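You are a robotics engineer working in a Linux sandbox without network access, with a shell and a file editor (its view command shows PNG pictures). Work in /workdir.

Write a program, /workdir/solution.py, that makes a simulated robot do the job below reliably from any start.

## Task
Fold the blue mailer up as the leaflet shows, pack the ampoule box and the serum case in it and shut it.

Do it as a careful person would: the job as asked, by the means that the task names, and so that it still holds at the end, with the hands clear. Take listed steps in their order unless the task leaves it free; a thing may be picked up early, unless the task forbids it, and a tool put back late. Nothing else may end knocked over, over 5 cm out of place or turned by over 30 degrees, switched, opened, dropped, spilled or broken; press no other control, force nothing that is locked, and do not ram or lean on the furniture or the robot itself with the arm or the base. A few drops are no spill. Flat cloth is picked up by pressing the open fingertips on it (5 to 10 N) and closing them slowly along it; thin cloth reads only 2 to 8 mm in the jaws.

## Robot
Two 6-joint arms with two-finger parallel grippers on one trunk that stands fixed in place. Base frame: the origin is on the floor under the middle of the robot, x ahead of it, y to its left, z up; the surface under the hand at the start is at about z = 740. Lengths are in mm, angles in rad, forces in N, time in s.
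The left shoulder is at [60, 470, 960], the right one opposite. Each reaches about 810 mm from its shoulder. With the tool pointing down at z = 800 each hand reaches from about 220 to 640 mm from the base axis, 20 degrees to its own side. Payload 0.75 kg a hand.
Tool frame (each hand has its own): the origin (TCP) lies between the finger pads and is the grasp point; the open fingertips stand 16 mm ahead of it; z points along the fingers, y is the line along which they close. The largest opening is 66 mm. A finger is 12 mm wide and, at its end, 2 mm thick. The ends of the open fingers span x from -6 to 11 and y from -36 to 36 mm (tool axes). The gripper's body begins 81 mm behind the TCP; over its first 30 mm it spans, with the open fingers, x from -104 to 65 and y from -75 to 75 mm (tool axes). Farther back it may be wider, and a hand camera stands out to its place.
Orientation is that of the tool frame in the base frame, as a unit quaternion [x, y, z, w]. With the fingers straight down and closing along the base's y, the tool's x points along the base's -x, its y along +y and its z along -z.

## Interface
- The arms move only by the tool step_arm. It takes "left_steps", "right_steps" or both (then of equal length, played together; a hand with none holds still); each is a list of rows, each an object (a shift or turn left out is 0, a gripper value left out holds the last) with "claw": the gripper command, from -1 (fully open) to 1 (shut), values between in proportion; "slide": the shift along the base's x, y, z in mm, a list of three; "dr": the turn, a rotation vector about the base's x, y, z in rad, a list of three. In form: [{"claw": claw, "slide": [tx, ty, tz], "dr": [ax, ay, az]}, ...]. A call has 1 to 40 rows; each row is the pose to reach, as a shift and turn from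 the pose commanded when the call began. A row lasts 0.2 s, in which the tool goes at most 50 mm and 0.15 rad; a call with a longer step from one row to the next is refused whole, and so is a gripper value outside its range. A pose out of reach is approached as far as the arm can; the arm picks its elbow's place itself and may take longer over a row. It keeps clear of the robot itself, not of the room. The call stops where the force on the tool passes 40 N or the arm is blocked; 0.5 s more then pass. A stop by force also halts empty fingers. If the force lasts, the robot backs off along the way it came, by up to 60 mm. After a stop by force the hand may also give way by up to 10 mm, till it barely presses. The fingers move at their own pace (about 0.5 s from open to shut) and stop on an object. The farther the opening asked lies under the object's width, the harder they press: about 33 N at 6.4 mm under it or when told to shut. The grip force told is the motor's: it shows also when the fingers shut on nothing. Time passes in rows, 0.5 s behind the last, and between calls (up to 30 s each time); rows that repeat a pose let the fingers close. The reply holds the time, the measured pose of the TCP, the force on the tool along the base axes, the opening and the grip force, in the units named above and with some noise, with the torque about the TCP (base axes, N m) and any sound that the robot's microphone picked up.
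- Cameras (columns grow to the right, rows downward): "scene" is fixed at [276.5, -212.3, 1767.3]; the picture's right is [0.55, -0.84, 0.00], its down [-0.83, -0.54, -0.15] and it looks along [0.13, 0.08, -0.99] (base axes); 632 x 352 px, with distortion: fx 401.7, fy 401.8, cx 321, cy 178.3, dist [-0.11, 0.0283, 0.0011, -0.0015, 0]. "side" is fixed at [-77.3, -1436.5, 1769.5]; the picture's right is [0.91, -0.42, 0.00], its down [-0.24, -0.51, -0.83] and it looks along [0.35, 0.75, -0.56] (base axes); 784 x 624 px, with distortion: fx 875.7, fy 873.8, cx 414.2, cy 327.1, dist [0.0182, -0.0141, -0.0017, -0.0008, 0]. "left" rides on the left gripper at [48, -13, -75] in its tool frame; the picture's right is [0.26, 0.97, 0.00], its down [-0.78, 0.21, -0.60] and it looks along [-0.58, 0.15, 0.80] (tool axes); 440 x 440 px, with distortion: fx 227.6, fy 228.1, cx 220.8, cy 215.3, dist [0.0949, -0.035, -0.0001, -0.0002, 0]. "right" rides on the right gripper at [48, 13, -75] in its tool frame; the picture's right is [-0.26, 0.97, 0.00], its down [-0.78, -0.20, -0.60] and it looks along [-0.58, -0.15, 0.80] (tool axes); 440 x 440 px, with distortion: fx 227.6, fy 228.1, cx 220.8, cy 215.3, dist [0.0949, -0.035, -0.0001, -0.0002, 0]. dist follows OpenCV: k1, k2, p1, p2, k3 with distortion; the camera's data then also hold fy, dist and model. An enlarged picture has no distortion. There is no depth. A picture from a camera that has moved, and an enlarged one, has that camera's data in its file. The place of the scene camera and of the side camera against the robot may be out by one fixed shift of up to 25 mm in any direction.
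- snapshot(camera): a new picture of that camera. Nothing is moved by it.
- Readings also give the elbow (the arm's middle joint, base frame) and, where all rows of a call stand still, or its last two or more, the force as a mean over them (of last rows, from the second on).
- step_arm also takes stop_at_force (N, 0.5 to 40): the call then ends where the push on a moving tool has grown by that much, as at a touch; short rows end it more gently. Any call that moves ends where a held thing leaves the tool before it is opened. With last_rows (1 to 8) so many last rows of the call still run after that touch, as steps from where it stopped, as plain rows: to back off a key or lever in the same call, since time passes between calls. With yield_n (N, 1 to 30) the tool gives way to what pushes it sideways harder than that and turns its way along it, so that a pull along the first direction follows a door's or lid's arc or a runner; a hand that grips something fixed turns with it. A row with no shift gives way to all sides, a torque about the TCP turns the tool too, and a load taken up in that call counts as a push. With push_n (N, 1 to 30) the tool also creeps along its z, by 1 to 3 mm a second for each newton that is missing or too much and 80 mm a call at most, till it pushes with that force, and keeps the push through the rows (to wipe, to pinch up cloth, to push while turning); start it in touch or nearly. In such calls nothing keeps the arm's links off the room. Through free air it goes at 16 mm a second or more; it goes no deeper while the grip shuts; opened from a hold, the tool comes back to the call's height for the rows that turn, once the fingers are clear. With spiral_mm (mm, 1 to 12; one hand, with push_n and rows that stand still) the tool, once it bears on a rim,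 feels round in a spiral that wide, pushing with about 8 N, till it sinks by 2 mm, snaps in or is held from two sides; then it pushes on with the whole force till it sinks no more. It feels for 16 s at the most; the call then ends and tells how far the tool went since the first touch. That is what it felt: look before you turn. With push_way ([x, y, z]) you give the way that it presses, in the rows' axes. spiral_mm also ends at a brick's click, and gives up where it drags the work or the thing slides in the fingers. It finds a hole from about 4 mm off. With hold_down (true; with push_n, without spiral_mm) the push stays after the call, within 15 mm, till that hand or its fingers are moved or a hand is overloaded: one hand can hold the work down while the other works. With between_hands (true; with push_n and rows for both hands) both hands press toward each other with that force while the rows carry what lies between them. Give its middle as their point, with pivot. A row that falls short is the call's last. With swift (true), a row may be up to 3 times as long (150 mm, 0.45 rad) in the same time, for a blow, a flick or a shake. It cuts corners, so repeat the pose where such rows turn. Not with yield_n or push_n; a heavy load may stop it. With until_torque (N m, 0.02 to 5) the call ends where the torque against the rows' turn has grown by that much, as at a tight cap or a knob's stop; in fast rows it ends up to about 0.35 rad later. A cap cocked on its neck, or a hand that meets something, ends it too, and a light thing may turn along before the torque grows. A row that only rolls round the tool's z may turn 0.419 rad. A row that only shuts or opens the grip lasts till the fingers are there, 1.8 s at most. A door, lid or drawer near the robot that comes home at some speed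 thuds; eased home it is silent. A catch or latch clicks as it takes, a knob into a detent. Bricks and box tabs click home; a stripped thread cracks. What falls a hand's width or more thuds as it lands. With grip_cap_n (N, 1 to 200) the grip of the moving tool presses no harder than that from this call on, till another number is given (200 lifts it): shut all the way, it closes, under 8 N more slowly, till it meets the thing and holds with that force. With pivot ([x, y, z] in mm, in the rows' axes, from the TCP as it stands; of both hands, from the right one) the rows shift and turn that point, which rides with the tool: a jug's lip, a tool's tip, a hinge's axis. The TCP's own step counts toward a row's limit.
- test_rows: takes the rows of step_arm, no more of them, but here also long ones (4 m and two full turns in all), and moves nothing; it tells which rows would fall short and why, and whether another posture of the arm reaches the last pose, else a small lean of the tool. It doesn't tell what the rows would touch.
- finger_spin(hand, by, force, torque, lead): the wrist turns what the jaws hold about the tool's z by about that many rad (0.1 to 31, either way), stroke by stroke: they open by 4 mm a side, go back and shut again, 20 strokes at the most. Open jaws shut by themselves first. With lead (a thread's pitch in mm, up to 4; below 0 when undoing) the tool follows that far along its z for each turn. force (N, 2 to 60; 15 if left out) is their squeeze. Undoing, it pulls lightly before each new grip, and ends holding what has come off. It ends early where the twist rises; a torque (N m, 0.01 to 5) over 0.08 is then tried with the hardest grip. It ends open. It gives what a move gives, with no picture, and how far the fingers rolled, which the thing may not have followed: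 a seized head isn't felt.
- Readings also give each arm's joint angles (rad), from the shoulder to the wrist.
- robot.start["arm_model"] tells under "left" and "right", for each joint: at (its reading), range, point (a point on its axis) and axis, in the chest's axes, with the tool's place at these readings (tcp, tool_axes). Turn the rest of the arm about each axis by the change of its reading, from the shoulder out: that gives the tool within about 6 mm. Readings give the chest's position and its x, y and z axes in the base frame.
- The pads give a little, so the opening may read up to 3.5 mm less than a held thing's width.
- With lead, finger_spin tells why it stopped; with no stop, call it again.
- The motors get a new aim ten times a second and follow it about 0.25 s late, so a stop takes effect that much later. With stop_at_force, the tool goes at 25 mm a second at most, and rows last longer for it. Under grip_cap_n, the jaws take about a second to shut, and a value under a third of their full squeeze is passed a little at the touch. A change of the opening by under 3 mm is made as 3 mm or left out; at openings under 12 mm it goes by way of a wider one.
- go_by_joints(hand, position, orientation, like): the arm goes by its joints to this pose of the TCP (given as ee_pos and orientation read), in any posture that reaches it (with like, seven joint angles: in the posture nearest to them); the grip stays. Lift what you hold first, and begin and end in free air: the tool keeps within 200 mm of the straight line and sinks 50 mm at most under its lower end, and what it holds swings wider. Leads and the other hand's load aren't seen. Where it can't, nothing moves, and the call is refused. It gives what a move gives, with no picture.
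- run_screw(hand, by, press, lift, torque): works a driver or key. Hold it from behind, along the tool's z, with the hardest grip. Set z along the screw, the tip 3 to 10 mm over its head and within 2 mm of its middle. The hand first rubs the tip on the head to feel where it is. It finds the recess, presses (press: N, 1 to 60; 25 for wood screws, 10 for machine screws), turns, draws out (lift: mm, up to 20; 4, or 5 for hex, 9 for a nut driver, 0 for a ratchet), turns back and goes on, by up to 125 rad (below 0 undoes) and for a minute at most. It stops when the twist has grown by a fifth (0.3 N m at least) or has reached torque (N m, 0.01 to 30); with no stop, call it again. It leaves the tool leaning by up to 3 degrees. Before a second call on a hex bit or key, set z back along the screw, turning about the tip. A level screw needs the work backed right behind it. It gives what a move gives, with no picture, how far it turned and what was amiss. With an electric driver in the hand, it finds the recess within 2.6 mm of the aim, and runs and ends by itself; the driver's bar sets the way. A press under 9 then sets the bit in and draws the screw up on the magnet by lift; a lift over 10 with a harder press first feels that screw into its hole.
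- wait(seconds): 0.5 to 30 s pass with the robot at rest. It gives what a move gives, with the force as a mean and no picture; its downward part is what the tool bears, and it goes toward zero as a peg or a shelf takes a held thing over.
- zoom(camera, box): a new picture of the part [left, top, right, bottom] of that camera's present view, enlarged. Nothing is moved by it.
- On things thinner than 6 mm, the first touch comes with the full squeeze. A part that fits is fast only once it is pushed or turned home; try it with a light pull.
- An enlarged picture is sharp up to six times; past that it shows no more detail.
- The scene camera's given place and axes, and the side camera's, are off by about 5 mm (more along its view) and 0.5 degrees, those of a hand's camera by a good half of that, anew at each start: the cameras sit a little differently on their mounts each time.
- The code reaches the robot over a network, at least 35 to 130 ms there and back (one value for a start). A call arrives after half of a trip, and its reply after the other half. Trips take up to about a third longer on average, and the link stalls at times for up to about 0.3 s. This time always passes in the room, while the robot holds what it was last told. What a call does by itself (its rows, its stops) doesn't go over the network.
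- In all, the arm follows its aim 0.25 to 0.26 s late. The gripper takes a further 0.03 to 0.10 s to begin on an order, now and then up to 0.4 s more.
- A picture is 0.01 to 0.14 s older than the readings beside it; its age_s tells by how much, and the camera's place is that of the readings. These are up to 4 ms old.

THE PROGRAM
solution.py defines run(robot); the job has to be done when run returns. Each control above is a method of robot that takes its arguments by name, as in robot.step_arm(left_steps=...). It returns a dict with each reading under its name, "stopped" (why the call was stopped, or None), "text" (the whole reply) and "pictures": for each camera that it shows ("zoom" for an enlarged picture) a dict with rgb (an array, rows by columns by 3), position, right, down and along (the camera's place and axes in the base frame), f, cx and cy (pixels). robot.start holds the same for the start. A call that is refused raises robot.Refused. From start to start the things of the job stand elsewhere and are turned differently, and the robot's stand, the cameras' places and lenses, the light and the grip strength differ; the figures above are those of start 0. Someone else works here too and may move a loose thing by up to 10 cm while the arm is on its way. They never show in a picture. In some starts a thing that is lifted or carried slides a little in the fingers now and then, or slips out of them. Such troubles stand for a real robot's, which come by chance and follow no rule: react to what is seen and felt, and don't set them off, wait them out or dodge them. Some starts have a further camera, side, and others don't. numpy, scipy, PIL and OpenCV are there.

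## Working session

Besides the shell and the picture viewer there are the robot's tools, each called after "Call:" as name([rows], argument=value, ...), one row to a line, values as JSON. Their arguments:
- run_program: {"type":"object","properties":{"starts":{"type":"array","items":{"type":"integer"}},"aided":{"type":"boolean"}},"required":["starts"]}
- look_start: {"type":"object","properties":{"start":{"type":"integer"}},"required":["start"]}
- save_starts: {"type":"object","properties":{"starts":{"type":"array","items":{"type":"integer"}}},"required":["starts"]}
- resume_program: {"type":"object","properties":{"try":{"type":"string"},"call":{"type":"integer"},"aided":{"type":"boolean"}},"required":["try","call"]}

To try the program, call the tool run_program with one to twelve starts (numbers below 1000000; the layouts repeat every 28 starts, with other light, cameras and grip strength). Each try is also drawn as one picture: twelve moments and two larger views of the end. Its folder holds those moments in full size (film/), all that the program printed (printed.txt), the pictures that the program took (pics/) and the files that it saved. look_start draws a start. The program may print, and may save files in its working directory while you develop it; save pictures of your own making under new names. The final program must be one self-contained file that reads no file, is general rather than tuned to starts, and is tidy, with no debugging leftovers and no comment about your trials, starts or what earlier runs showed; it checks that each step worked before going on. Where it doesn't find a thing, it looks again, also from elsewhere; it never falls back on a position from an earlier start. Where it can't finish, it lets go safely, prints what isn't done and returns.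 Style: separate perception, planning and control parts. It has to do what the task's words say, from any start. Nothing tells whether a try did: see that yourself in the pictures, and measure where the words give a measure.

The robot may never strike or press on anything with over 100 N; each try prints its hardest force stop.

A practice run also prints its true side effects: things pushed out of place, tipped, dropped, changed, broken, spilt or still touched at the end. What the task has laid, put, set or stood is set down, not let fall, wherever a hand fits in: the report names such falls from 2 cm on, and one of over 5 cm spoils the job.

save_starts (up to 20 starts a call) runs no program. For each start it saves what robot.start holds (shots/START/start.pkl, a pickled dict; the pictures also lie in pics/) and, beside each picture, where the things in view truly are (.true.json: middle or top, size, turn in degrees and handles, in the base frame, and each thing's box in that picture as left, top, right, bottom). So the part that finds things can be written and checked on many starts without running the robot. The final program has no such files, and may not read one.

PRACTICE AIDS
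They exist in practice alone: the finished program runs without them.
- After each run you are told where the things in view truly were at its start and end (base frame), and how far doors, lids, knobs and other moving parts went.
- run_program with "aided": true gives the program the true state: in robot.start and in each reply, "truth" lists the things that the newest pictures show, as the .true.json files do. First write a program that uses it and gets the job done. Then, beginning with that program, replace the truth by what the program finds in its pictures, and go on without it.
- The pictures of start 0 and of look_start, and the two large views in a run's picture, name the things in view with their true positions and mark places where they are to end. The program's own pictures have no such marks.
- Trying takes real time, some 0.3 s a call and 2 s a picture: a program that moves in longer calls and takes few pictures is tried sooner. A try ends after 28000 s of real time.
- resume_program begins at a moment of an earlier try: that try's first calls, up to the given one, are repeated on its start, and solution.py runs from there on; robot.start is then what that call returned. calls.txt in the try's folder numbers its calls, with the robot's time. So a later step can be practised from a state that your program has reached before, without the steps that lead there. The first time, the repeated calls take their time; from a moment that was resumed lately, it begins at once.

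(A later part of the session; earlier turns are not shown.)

```bash
cd /workdir/dev/v2; cat c_see.py
```

```text
# ====================================================================== perception

TABLE_SPAN = ((110.0, 740.0), (-620.0, 420.0))


class Camera:
    """One picture with its lens and the place that the robot tells for it."""

    def __init__(self, pic):
        self.rgb = pic['rgb']
        self.T = frame(Rot.from_matrix(np.column_stack([pic['right'], pic['down'], pic['along']])).as_matrix(), pic['position'])
        self.K = np.array([[pic['f'], 0, pic['cx']], [0, pic.get('fy', pic['f']), pic['cy']], [0, 0, 1.0]])
        self.dist = np.array(pic.get('dist', np.zeros(5)), float)
        self.size = np.array(self.rgb.shape[1::-1])

    def pixels(self, seen):
        """Where points, given in the camera's frame, lie in the picture."""
        z = np.maximum(seen[:, 2], 1e-3)
        x, y = np.clip(seen[:, 0] / z, -4, 4), np.clip(seen[:, 1] / z, -4, 4)
        k1, k2, p1, p2, k3 = self.dist
        r2 = np.minimum(x * x + y * y, 2.2)
        g = 1 + r2 * (k1 + r2 * (k2 + r2 * k3))
        u = x * g + 2 * p1 * x * y + p2 * (r2 + 2 * x * x)
        v = y * g + p1 * (r2 + 2 * y * y) + 2 * p2 * x * y
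        return np.column_stack([self.K[0, 0] * u + self.K[0, 2], self.K[1, 1] * v + self.K[1, 2]])

    def project(self, pts, eye):
        return self.pixels(apply(inv(eye), pts))

    def rays(self, px, eye):
        flat = cv2.undistortPoints(np.asarray(px, float).reshape(-1, 1, 2), self.K, self.dist).reshape(-1, 2)
        return np.column_stack([flat, np.ones(len(flat))]) @ eye[:3, :3].T

    def box_round(self, pts, eye):
        """The part of the picture (left, top, right, bottom) that holds the points."""
        px = self.project(pts, eye)
        low = np.clip(np.floor(px.min(0)), 0, self.size - 24)
        return [int(k) for k in (*low, *np.clip(np.ceil(px.max(0)), low + 24, self.size))]


def on_plane(origin, rays, z):
    return origin + rays * ((z - origin[2]) / np.minimum(rays[:, 2], -1e-3))[:, None]


def sample(image, px):
    px = np.asarray(px, np.float32)
    return cv2.remap(image, px[..., 0], px[..., 1], cv2.INTER_LINEAR, borderMode=cv2.BORDER_CONSTANT, borderValue=np.nan)


def blueness(rgb):
    return np.log((rgb[..., 2] + 8) / (rgb[..., 0] + 8))


def table_colour(cams):
    """The bare table's colour in one camera's pictures of the flat blank."""
    found = []
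    for cam in cams:
        px = np.mgrid[2:cam.size[0]:3, 2:cam.size[1]:3].reshape(2, -1).T
        at = on_plane(cam.T[:3, 3], cam.rays(px, cam.T), TABLE_Z)
        px = px[(np.abs(at[:, 0] - 420) < 200) & (np.abs(at[:, 1] + 100) < 420)]
        found.append(cam.rgb[px[:, 1], px[:, 0]].astype(float))
    rgb = np.vstack(found)
    rgb = rgb[rgb.max(1) > 0.5 * np.percentile(rgb.max(1), 90)]
    bare = blueness(rgb) < np.percentile(blueness(rgb), 97) - 0.3
    return np.median(rgb[bare] if bare.sum() > 50 else rgb, axis=0)


class View:
    """A picture, balanced so that the table is grey, and prepared for finding blue borders and the things to pack."""

    def __init__(self, name, cam, grey, joints=None):
        self.name, self.cam, self.joints = name, cam, joints
        self.rgb = cv2.GaussianBlur(cam.rgb.astype(np.float32), (0, 0), 0.7) * (160 / grey).astype(np.float32)
        self.blue = blueness(self.rgb)
        dark = ((self.rgb.max(2) < 85) & (self.blue < 0.27)).astype(np.uint8)
        self.robot = cv2.dilate(cv2.morphologyEx(dark, cv2.MORPH_OPEN, np.ones((7, 7))), np.ones((5, 5))).astype(np.float32)

    def borders(self, mailer, eye, only=None):
        """The model's visible borders of blue: panel numbers, points on the flat blank, pixels, and normals out of the blue."""
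        cam, pick = self.cam, np.isin(EDGE_PANEL, [NAMES.index(name) for name in only or NAMES])
        frames = inv(eye) @ np.array(list(mailer.frames().values()))
        panel, flat = EDGE_PANEL[pick], EDGE_POINT[pick]
        at = np.einsum('nij,nj->ni', frames[panel, :3, :3], flat) + frames[panel, :3, 3]
        along = np.einsum('nij,nj->ni', frames[panel, :3, :3], EDGE_TANGENT[pick])
        px = cam.pixels(at)
        keep = (at[:, 2] > 20) & (np.hypot(at[:, 0], at[:, 1]) < 1.4 * at[:, 2]) & (px > 3).all(1) & (px < cam.size - 4).all(1)
        panel, flat, at, along, px = panel[keep], flat[keep], at[keep], along[keep], px[keep]
        across = np.cross(at, along)
        across /= np.linalg.norm(across, axis=1, keepdims=True)
        normal = cam.pixels(at + along * 0.2) - px
        normal = normal[:, ::-1] * [1, -1] / (np.linalg.norm(normal, axis=1, keepdims=True) + 1e-9)
        normal *= np.sign(((cam.pixels(at + across * 0.2) - px) * normal).sum(1))[:, None]
        pixel = np.maximum(at[:, 2] / cam.K[0, 0], 0.3)[:, None]
        kind, depth = mailer.cast(eye[:3, 3], np.vstack([at + across * pixel * k for k in (-2.0, -0.4, 0.4, 2.0)]) @ eye[:3, :3].T)
        blue, depth = kind.reshape(4, -1) == BLUE, depth.reshape(4, -1)
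        unhidden = np.minimum(depth[1], depth[2]) > 1 - 6 / np.linalg.norm(at, axis=1)
        keep = (blue[0] == blue[1]) & (blue[2] == blue[3]) & (blue[1] != blue[2]) & unhidden
        normal *= np.where(blue[1], 1, -1)[:, None]
        return panel[keep], flat[keep], px[keep], normal[keep]

    def match(self, px, normal, reach):
        """How far along each normal the blue ends, whether such an end is seen, and whether the point is in plain view."""
        if not len(px):
            return np.zeros(0), np.zeros(0, bool), np.zeros(0, bool)
        s = np.arange(-reach - 3, reach + 3.1, 0.5)
        at = px[:, None] + normal[:, None] * s[None, :, None]
        blue, robot = sample(self.blue, at), sample(self.robot, at)
        fall = np.nan_to_num(blue[:, :-6] - blue[:, 6:])
        fall[(blue[:, :-6] < 0.3) | (blue[:, 6:] > 0.38) | ~(robot[:, 6:] < 0.5)] = 0
        i = np.clip(np.argmax(fall * (1 - 0.4 * (s[3:-3] / (reach + 1)) ** 2), axis=1), 3, fall.shape[1] - 4)
        rows = np.arange(len(px))[:, None]
        window = i[:, None] + 3 + np.arange(-5, 6)
        step = np.maximum(np.nan_to_num(blue[rows, window[:, :-1]] - blue[rows, window[:, 1:]]), 0) ** 2
        where = (step * (s[window[:, :-1]] + 0.25)).sum(1) / (step.sum(1) + 1e-9)
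        return where, fall[rows[:, 0], i] > 0.18, robot[:, len(s) // 2] < 0.5

    def paints(self):
        """For each thing to pack, the pixels that have its own colour: green or orange."""
        r, g, b = np.moveaxis(np.log(self.rgb + 8), 2, 0)
        return {'ampoule box': (g - r > 0.12) & (g - b > 0.1),
                'serum case': (r - g > 0.22) & (r - b > 0.42) & (g - b < 2.2 * (r - g)) & (self.rgb[..., 0] > 110)}

    def evidence(self, name):
        """For each pixel: 1 if it looks like the thing, -1 if it looks like something else, 0 if the robot hides it."""
        bright = self.rgb.mean(2)
        out = np.clip((-self.blue - 0.05) / 0.04 + np.maximum(bright - 170, 0) / 20, -1, 1)
        out[(bright < 105) & (self.blue < 0.27)] = 0
        for thing, paint in self.paints().items():
            out[paint] = 1 if thing == name else -1
        return out


class TableMap:
    """A picture as seen from straight above, on a level plane."""
    PITCH = 3.0

    def __init__(self, view, eye, z):
        (x0, x1), (y0, y1) = TABLE_SPAN
        self.origin, self.view, self.eye, self.z = np.array([x0, y0]), view, eye, z
        self.x, self.y = np.meshgrid(np.arange(x0, x1, self.PITCH), np.arange(y0, y1, self.PITCH))
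        pts = np.column_stack([self.x.ravel(), self.y.ravel(), np.full(self.x.size, z)])
        self.px = view.cam.project(pts, eye).reshape(*self.x.shape, 2)

    def of(self, image):
        return np.nan_to_num(sample(image.astype(np.float32), self.px))

    def cells(self, pts):
        """The cells that the points hide from the eye."""
        return (on_plane(self.eye[:3, 3], pts - self.eye[:3, 3], self.z)[:, :2] - self.origin) / self.PITCH

    def best(self, values):
        i = np.unravel_index(np.argmax(values), values.shape)
        return float(values[i]), self.x[i], self.y[i]


def fit_borders(views, state, spread, reaches, only=None):
    """Parameters x with state(x) = (mailer, camera poses) that lay the model's borders on the pictures' borders.

    Returns x, its standard errors, and for each view and panel the counts of border points in plain view and of those that fit."""
    def relative(x):
        mailer, eyes = state(x)
        return np.array([inv(eye) for eye in eyes])[:, None] @ np.array(list(mailer.frames().values()))

    x, spread = np.zeros(len(spread)), np.asarray(spread, float)
    for reach in reaches:
        (mailer, eyes), frames = state(x), relative(x)
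        slopes = np.array([(relative(x + d * 1e-3) - frames) / 1e-3 for d in np.diag(spread)])
        counts, r, J = np.zeros((len(views), len(NAMES), 2)), [], []
        for k, (view, eye) in enumerate(zip(views, eyes)):
            panel, flat, px, normal = view.borders(mailer, eye, only)
            where, seen, plain = view.match(px, normal, reach)
            np.add.at(counts[k], panel, np.column_stack([plain | seen, seen & (np.abs(where) < 1.8)]))
            panel, flat = panel[seen], np.column_stack([flat[seen], np.ones(seen.sum())])
            at = np.einsum('nij,nj->ni', frames[k, panel, :3], flat)
            lever = np.column_stack([((view.cam.pixels(at + d * 0.01) - px[seen]) * normal[seen]).sum(1) / 0.01 for d in np.eye(3)])
            r.append(-where[seen])
            J.append(np.einsum('ni,pnij,nj->np', lever, slopes[:, k, panel, :3], flat))
        r, J, z, dz = np.concatenate(r), np.vstack(J), x / spread, np.zeros(len(x))
        for soft in np.geomspace(reach / 2, max(0.7, reach / 8), 5):
            w = 0.5 / (1 + ((r + J @ dz) / soft) ** 2) ** 2 / max(1.0, soft) ** 2
            H = J.T @ (J * w[:, None]) + np.eye(len(x))
            dz = -np.linalg.solve(H, J.T @ (w * r) + z)
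        x = (z + dz) * spread
    return x, np.sqrt(np.diag(np.linalg.inv(H))) * spread, counts


def climb(value, x, steps, rounds=4):
    """A local maximum of value(x), found by ever smaller steps along each axis."""
    best = value(x)
    for scale in 0.5 ** np.arange(rounds):
        moves = np.vstack([np.diag(steps), -np.diag(steps)]) * scale
        for _ in range(12):
            values = [value(x + move) for move in moves]
            if max(values) <= best:
                break
            best, x = max(values), x + moves[np.argmax(values)]
    return x, best


class Silhouettes:
    """Judges where a block lies by how well its outline covers what looks like the thing in each picture."""

    def __init__(self, views, eyes, name, mailer, middle, radius=110):
        self.parts = []
        for view, eye in zip(views, eyes):
            left, top, right, bottom = view.cam.box_round(middle + Block.CORNERS * [2 * radius, 2 * radius, 60], eye)
            evidence = view.evidence(name)[top:bottom, left:right]
            px = np.mgrid[top:bottom, left:right][::-1].reshape(2, -1).T
            rays = view.cam.rays(px, eye)
            _, depth = mailer.cast(eye[:3, 3], rays)
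            hidden = np.isfinite(depth) & (eye[2, 3] + np.minimum(depth, 1e4) * rays[:, 2] > middle[2] + 4)
            evidence[hidden.reshape(evidence.shape)] = 0
            area = (np.linalg.norm(eye[:3, 3] - middle) / view.cam.K[0, 0]) ** 2
            self.parts.append((view.cam, eye, np.array([left, top]), evidence * area * (1.0 if view.name in HANDS else 0.4)))

    def cover(self, block):
        """The areas inside the outline that speak for and against the block."""
        total = np.zeros(2)
        for cam, eye, corner, evidence in self.parts:
            outline = cv2.convexHull(((cam.project(block.corners(), eye) - corner) * 8).astype(np.int32))
            inside = evidence[cv2.fillConvexPoly(np.zeros(evidence.shape, np.uint8), outline, 1, shift=3) > 0]
            total += inside[inside > 0].sum(), -inside[inside < 0].sum()
        return total

    def value(self, block):
        return self.cover(block) @ [1, -1]


def crease_ways(name):
    """The ways in which a crease may stand. Those of a side flap bend together, and it stays upright only with its tabs home."""
    if name.endswith('outer'):
        side = name.split()[0]
        pairs = [(0, upper) for upper in range(0, 30, 4)] + [(outer, upper) for outer in range(10, 72, 6) for upper in range(0, 130, 12)]
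        return [{name: outer, side + ' top': upper * share, side + ' inner': upper * (1 - share)}
                for outer, upper, share in [(*pair, 0.65) for pair in pairs] + [(90, 180, 0.5)]]
    low, high, step = {'back': (0, 98, 2.5), 'front': (0, 100, 5), 'lid': (-9, 94, 3), 'ear': (-42, 135, 6)}.get(name.split()[-1], (-15, 125, 5))
    return [{name: angle} for angle in np.arange(low, high, step)]


class Sight:
    """What is known from the pictures: the mailer, and the errors of the arms' joints and of the cameras' mounts."""
    OFFSET = [0.02, 0.01, 0.01, 0.05, 0.05, 0.05]
    MOUNT = {'left': [2, 2, 4, 0.005, 0.005, 0.005], 'right': [2, 2, 4, 0.005, 0.005, 0.005], 'scene': [15, 15, 18, 0.01, 0.01, 0.01]}
    JITTER = np.array([0.5, 0.5, 0.5, 0.002, 0.002, 0.002])
    CREASES = [name for name in NAMES[1:] if not name.endswith('top')]

    def __init__(self):
        self.mailer = None
        self.grey = {}
        self.offset = {h: np.zeros(6) for h in HANDS}
        self.mount = {name: np.zeros(6) for name in self.MOUNT}

    def eye(self, view, offset=None, mount=None):
        """Where the camera truly stood."""
        T = view.cam.T @ nudge((mount or self.mount)[view.name])
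        if view.name not in HANDS:
            return T
        arm = ARMS[view.name]
        return arm.forward(view.joints + (offset or self.offset)[view.name]) @ inv(arm.forward(view.joints)) @ T

    def search(self, view, mailer, reach=2000, turn=180):
        """The mailer, folded as given, where its outline best covers blue within reach of its place, and the share that it covers."""
        table = TableMap(view, self.eye(view), TABLE_Z + BOARD)
        blue = table.of(np.where(view.robot > 0, 0, np.clip((view.blue - 0.3) / 0.1, -0.3, 1)))
        allowed = (np.hypot(table.x - mailer.T[0, 3], table.y - mailer.T[1, 3]) < reach) & (table.x < 600)
        found, half = [], 110
        for yaw in heading(mailer.T) + np.arange(-turn, turn, 3):
            turned = mailer.placed(lying(*mailer.T[:3, 3], yaw))
            shape = np.zeros((2 * half + 1,) * 2, np.float32)
            for outline in turned.outlines():
                cells = table.cells(outline) - (turned.T[:2, 3] - table.origin) / table.PITCH + half
                cv2.fillPoly(shape, [np.round(cells * 8).astype(np.int32)], 1, shift=3)
            value, x, y = table.best(cv2.filter2D(blue, -1, shape, borderType=cv2.BORDER_CONSTANT) * allowed)
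            found.append((value, value / shape.sum(), x, y, yaw))
        _, share, x, y, yaw = max(found)
        return mailer.placed(lying(x, y, TABLE_Z, yaw)), share

    def calibrate(self, views):
        """Fits the flat blank's place and the errors of joints and mounts; tells whether all the views agree with them."""
        def split(x):
            offset = {h: self.offset[h] + x[3 + 6 * i:9 + 6 * i] for i, h in enumerate(HANDS)}
            mount = {name: self.mount[name] + x[15 + 6 * i:21 + 6 * i] for i, name in enumerate(self.MOUNT)}
            return self.mailer.moved(x), offset, mount

        def state(x):
            mailer, offset, mount = split(x)
            return mailer, [self.eye(view, offset, mount) for view in views]

        spread = np.concatenate([[15, 15, 0.03], self.OFFSET, self.OFFSET, *self.MOUNT.values()])
        x, _, counts = fit_borders(views, state, spread, [36, 28, 20, 14, 10, 6, 4, 3, 3])
        shares = counts[..., 1].sum(1) / (counts[..., 0].sum(1) + 1)
        agree = np.sort(shares)[1] > 0.55 and min(shares[0], shares[-1]) > 0.55
        if agree:
            self.mailer, self.offset, self.mount = split(x)
        return agree

    def refine(self, views, mailer, slack, give, reaches, only=None):
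        """Fits the mailer's place (within slack) and its creases (give: how far each may be off)."""
        eyes, n = [self.eye(view) for view in views], 3 + len(give)

        def state(x):
            folded = mailer.moved(x).folded({name: mailer.angles[name] + d for name, d in zip(give, x[3:])})
            return folded, [eye @ nudge(x[n + 6 * k:]) for k, eye in enumerate(eyes)]

        spread = np.concatenate([[slack, slack, slack / 120], list(give.values()), np.tile(self.JITTER, len(views))])
        x, error, counts = fit_borders(views, state, spread, reaches, only)
        return Fit(state(x)[0], dict(zip(['x', 'y', 'yaw', *give], error)), counts.sum(0))

    def score(self, views, mailer, only, reach=4):
        """Border points that are seen where the model has them, less those that are missed."""
        total = 0.0
        for view in views:
            _, _, px, normal = view.borders(mailer, self.eye(view), only)
            where, seen, plain = view.match(px, normal, reach)
            total += (seen * (1.6 - (where / (reach + 1)) ** 2) - 0.6 * (plain | seen)).sum()
        return total

    def settle(self, views, mailer, doubts):
        """Fits the mailer from a guess; each doubt lists the ways in which some creases may stand, and the best is taken."""
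        doubted = carried_by(name for ways in doubts for name in ways[0])
        sure = [name for name in NAMES if name not in doubted]
        give = {name: 3.0 if abs(mailer.angles[name]) > 3 or name in doubted else 0.7 for name in self.CREASES}
        mailer = self.refine(views, mailer, 8, give, [18, 10, 5], sure).mailer
        for ways in doubts:
            moving = carried_by(ways[0])
            mailer = max((mailer.folded(way) for way in ways), key=lambda m: self.score(views, m, moving))
        return self.refine(views, mailer, 3, give, [8, 5, 3, 3])

    def doubt_misfits(self, views, fit):
        """Doubts the creases whose panels are not seen where the fit has them."""
        amiss = dict.fromkeys(name.replace('inner', 'outer') for name in self.CREASES if fit.amiss(name))
        return max(fit, self.settle(views, fit.mailer, [crease_ways(name) for name in amiss]), key=Fit.merit) if amiss else fit

    def regain(self, views, guess, doubts, table):
        """Seeks the mailer anew: it may have been pushed or turned, and its walls and lid may have sprung back."""
        stances = [{}]
        if guess.angles['right outer'] > 80:
            stances += [{'lid': angle} for angle in (0, 48, 90) if abs(angle - guess.angles['lid']) > 15]
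        elif guess.angles['back'] > 10:
            stances += [{'back': angle} for angle in (5, 25, 45, 60, 75, 89)]
        give = {name: 9.0 if guess.angles[name] > 10 else 1.0 for name in self.CREASES}
        starts = [self.search(table, guess.folded(stance), 150, 51)[0] for stance in stances]
        starts += [starts[0].moved([0, 0, rad(turn)]) for turn in (-9, 9)]
        fits = sorted((self.refine(views, start, 15, give, [24, 16, 10, 6, 4]) for start in starts), key=Fit.merit)
        return max((self.doubt_misfits(views, self.settle(views, fit.mailer, doubts)) for fit in fits[-3:]), key=Fit.merit)

    def follow(self, views, guess, doubts, whole_table):
        """As settle; where the mailer isn't as guessed, it is sought in the view that whole_table gives."""
        fit = self.settle(views, guess, doubts)
        if fit.share() < 0.62:
            fit = max(fit, self.regain(views, guess, doubts, whole_table()), key=Fit.merit)
        return self.doubt_misfits(views, fit)

    def spot(self, views, name):
        """The place on the table with most of the thing's colour, or None."""
        found = []
        for view in views:
            table = TableMap(view, self.eye(view), TABLE_Z + 15)
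            paint = cv2.morphologyEx(table.of(view.paints()[name]), cv2.MORPH_OPEN, np.ones((2, 2)))
            found.append(table.best(cv2.GaussianBlur(paint * (table.x < 680), (0, 0), 7)))
        amount, x, y = max(found)
        return np.array([x, y, TABLE_Z + 10]) if amount > 0.04 else None

    def block(self, views, name, near):
        """The thing as it lies near a place, flat or on its long side, or None."""
        length, width, height = GOODS[name]
        floor = TABLE_Z + BOARD * (self.mailer.distance(near[None] * [1, 1, 0] + UP * TABLE_Z)[0] < 1)
        judge, found = Silhouettes(views, [self.eye(view) for view in views], name, self.mailer, near), []
        for size, favour in (((length, width, height), 1.0), ((length, height, width), 0.93)):
            def block(x):
                return Block(lying(near[0] + x[0], near[1] + x[1], floor + size[2] / 2, x[2]), size)

            starts = sorted(itertools.product(*[range(-36, 37, 18)] * 2, range(0, 180, 20)), key=lambda x: -judge.value(block(x)))
            for start in starts[:3]:
                x, value = climb(lambda x: judge.value(block(x)), np.array(start, float), [8, 8, 8], 5)
                found.append((value * favour, block(x)))
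        best = max(found, key=lambda pair: pair[0])[1]
        pro, contra = judge.cover(best)
        return best if pro > 0.2 * length * width and contra < 0.3 * pro else None

    def slid(self, load, before, now):
        """How a load sits in the fingers now, told from the print on its top in two pictures of that hand; None if they don't match."""
        eye = inv(ARMS[before.name].forward(before.joints + self.offset[before.name])) @ self.eye(before)
        top = np.stack(np.meshgrid(np.linspace(-0.48, 0.48, 72), np.linspace(-0.46, 0.46, 38), 0.5), -1).reshape(-1, 3) * load.size
        old, new = (np.log(cv2.GaussianBlur(view.rgb.mean(2), (0, 0), 1.2) + 8) for view in (before, now))

        def moved(x):
            return nudge([x[0], 0, x[1], 0, 0, 0]) @ turn_about(load.T[:3, 3], EY, rad(x[2])) @ load.T

        def marks(image, x, blur):
            """The top as seen from straight above, without its shading."""
            face = sample(image, now.cam.project(apply(moved(x), top), eye).reshape(38, 72, 2))
            seen = np.isfinite(face)
            face = np.where(seen, face, face[seen].mean() if seen.any() else 0).astype(np.float32)
            face = (cv2.GaussianBlur(face, (0, 0), blur) - cv2.GaussianBlur(face, (0, 0), 3 * blur)) * seen
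            return face.ravel() / (np.linalg.norm(face) + 0.5)

        def mismatch(blur):
            known = marks(old, np.zeros(3), blur)
            return lambda x: -known @ marks(new, x, blur)

        def improved(x, cost, step):
            return minimize(cost, x, method='Nelder-Mead', options={'initial_simplex': x + np.vstack([np.zeros(3), np.diag([1, 1, 3])]) * step,
                                                                    'xatol': 0.1, 'fatol': 0.002}).x

        coarse, fine = mismatch(2.0), mismatch(0.8)
        starts = sorted(np.array(list(itertools.product(range(-20, 21, 4), range(-6, 13, 3), range(-40, 41, 8))), float), key=coarse)
        x = min((improved(x, fine, 1) for x in (np.zeros(3), *(improved(x, coarse, 2) for x in starts[:4]))), key=fine)
        return Block(moved(x), load.size) if fine(x) < -0.5 else None


class Fit:
    """A fitted mailer, with the standard errors and, for each panel, the counts of borders in view and of those that fit."""

    def __init__(self, mailer, error, counts):
        self.mailer, self.error, self.counts = mailer, error, counts

    def share(self, names=NAMES):
        shown, fitting = self.counts[[NAMES.index(name) for name in names]].sum(0)
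        return fitting / (shown + 3)

    def amiss(self, *names):
        shown, fitting = self.counts[[NAMES.index(name) for name in names]].sum(0)
        return shown > 12 and fitting < 0.45 * shown

    def sure(self, creases):
        return self.share() > 0.7 and all(self.error[name] < 1.5 and self.share(carried_by([name])) > 0.55 for name in creases)

    def merit(self):
        return self.counts.sum(0) @ [-0.4, 1]
```

```bash
cd /workdir; cat runs/067_start12/log.txt | cut -c1-200; cat runs/067_start11/log.txt | cut -c1-220; ls runs/067_start12/pics | head -50
```

```text
== 0 finding the mailer (call 1, t 0)
Stopped while finding the mailer: it did not come out right.
Not done: finding the mailer; making room; easing the side flaps; raising the back wall; folding the front wall; folding the back wall; folding the ears in; folding the right wall; folding the left wa
 152 WITHDRAW it did not come out right
end call 154 t 333 cpu 23
== 0 finding the mailer (call 1, t 0)
== 1 making room (call 42, t 85)
 45  ampoule box [257. 243. 749.] 108 ('true', [254.0, 234.0, 749.0], 105.0, 0)
 47  ampoule box [257. 243. 749.] 108 ('true', [254.0, 234.0, 749.0], 105.0, 0)
 51  ampoule box [258.5 234.  749. ] 105 ('true', [254.0, 234.0, 749.0], 105.0, 0)
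 54  ampoule box [258.5 234.  749. ] 105 ('true', [254.0, 234.0, 749.0], 105.0, 0)
 58 grip 50.2 held (array([3.9, 0.7, 9.5]), '0') ('true', array([ 4.6, -5.8,  9.6]), 0)
 60 grip 50.2 held (array([3.9, 0.7, 9.4]), '0') ('true', array([ 4.7, -4.8,  9.2]), 0)
 62 grip 50.2 held (array([3.8, 0.7, 9.4]), '1') ('true', array([-1.1, -2.4,  8.5]), 1)
 64 grip 50.2 held (array([3.8, 0.7, 9.4]), '0') ('true', array([-1.4, -3. ,  8. ]), 1)
 66 grip 50.2 held (array([3.8, 0.7, 9.4]), '0') ('true', array([-1.2, -3.7,  8.6]), 1)
 74  ampoule box [554.  251.5 749. ] 44 ('true', [547.0, 246.0, 749.0], 45.0, 0)
 76  serum case [ 323. -427.  749.] 137 ('true', [324.0, -427.0, 749.0], 139.0, 0)
 79 look r v2 sh 0.85 at 299 -108 -110 err 4.0 -0.2 -0.6
 80 > left holds outer wall
 84 > right holds outer wall
   STOPPED call 88 stopped in row 6 (right hand): the force on the tool passed its limit at 40 N (the readings are from after the [-6.3, 8.4, 2.1] [6.9, 3.0, 1.7] ['run', 'g', 'make_room', 'move_to']
 88 WITHDRAW stopped in row 6 (right hand): the force on the tool passed its limit at 40 N (the reading
 97 look r v2 sh 0.90 at 307 -93 -103 err 3.4 0.3 -0.7
 100 look r v2 sh 0.86 at 308 -93 -103 err 4.5 0.2 -0.7 *RFE=24/0
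 101 > left holds outer wall
 105 > right holds outer wall
 116 look r v2 sh 0.94 at 323 -70 -91 err 4.9 0.3 -0.4 *RFE=24/0
Stopped while easing the side flaps: Can't pickle <class '<run_path>.Block'>: import of module '<run_path>' failed.
Not done: easing the side flaps; raising the back wall; folding the front wall; folding the back wall; folding the ears in; folding the right wall; folding the left wall; packing the ampoule box; packing the serum case; 
 117 WITHDRAW stopped in row 6 (right hand): the force on the tool passed its limit at 40 N (the reading
end call 120 t 221 cpu 17
000_left.json
000_left.png
000_right.json
000_right.png
000_scene.json
000_scene.png
000_side.json
000_side.png
001_scene.json
001_scene.png
004_scene.json
004_scene.png
005_scene.json
005_scene.png
006_zoom.json
006_zoom.png
009_left.json
009_left.png
011_left.json
011_left.png
013_left.json
013_left.png
016_left.json
016_left.png
018_left.json
018_left.png
021_left.json
021_left.png
023_left.json
023_left.png
026_left.json
026_left.png
030_right.json
030_right.png
032_right.json
032_right.png
035_right.json
035_right.png
037_right.json
037_right.png
040_right.json
040_right.png
042_right.json
042_right.png
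045_right.json
045_right.png
047_right.json
047_right.png
050_zoom.json
050_zoom.png
```

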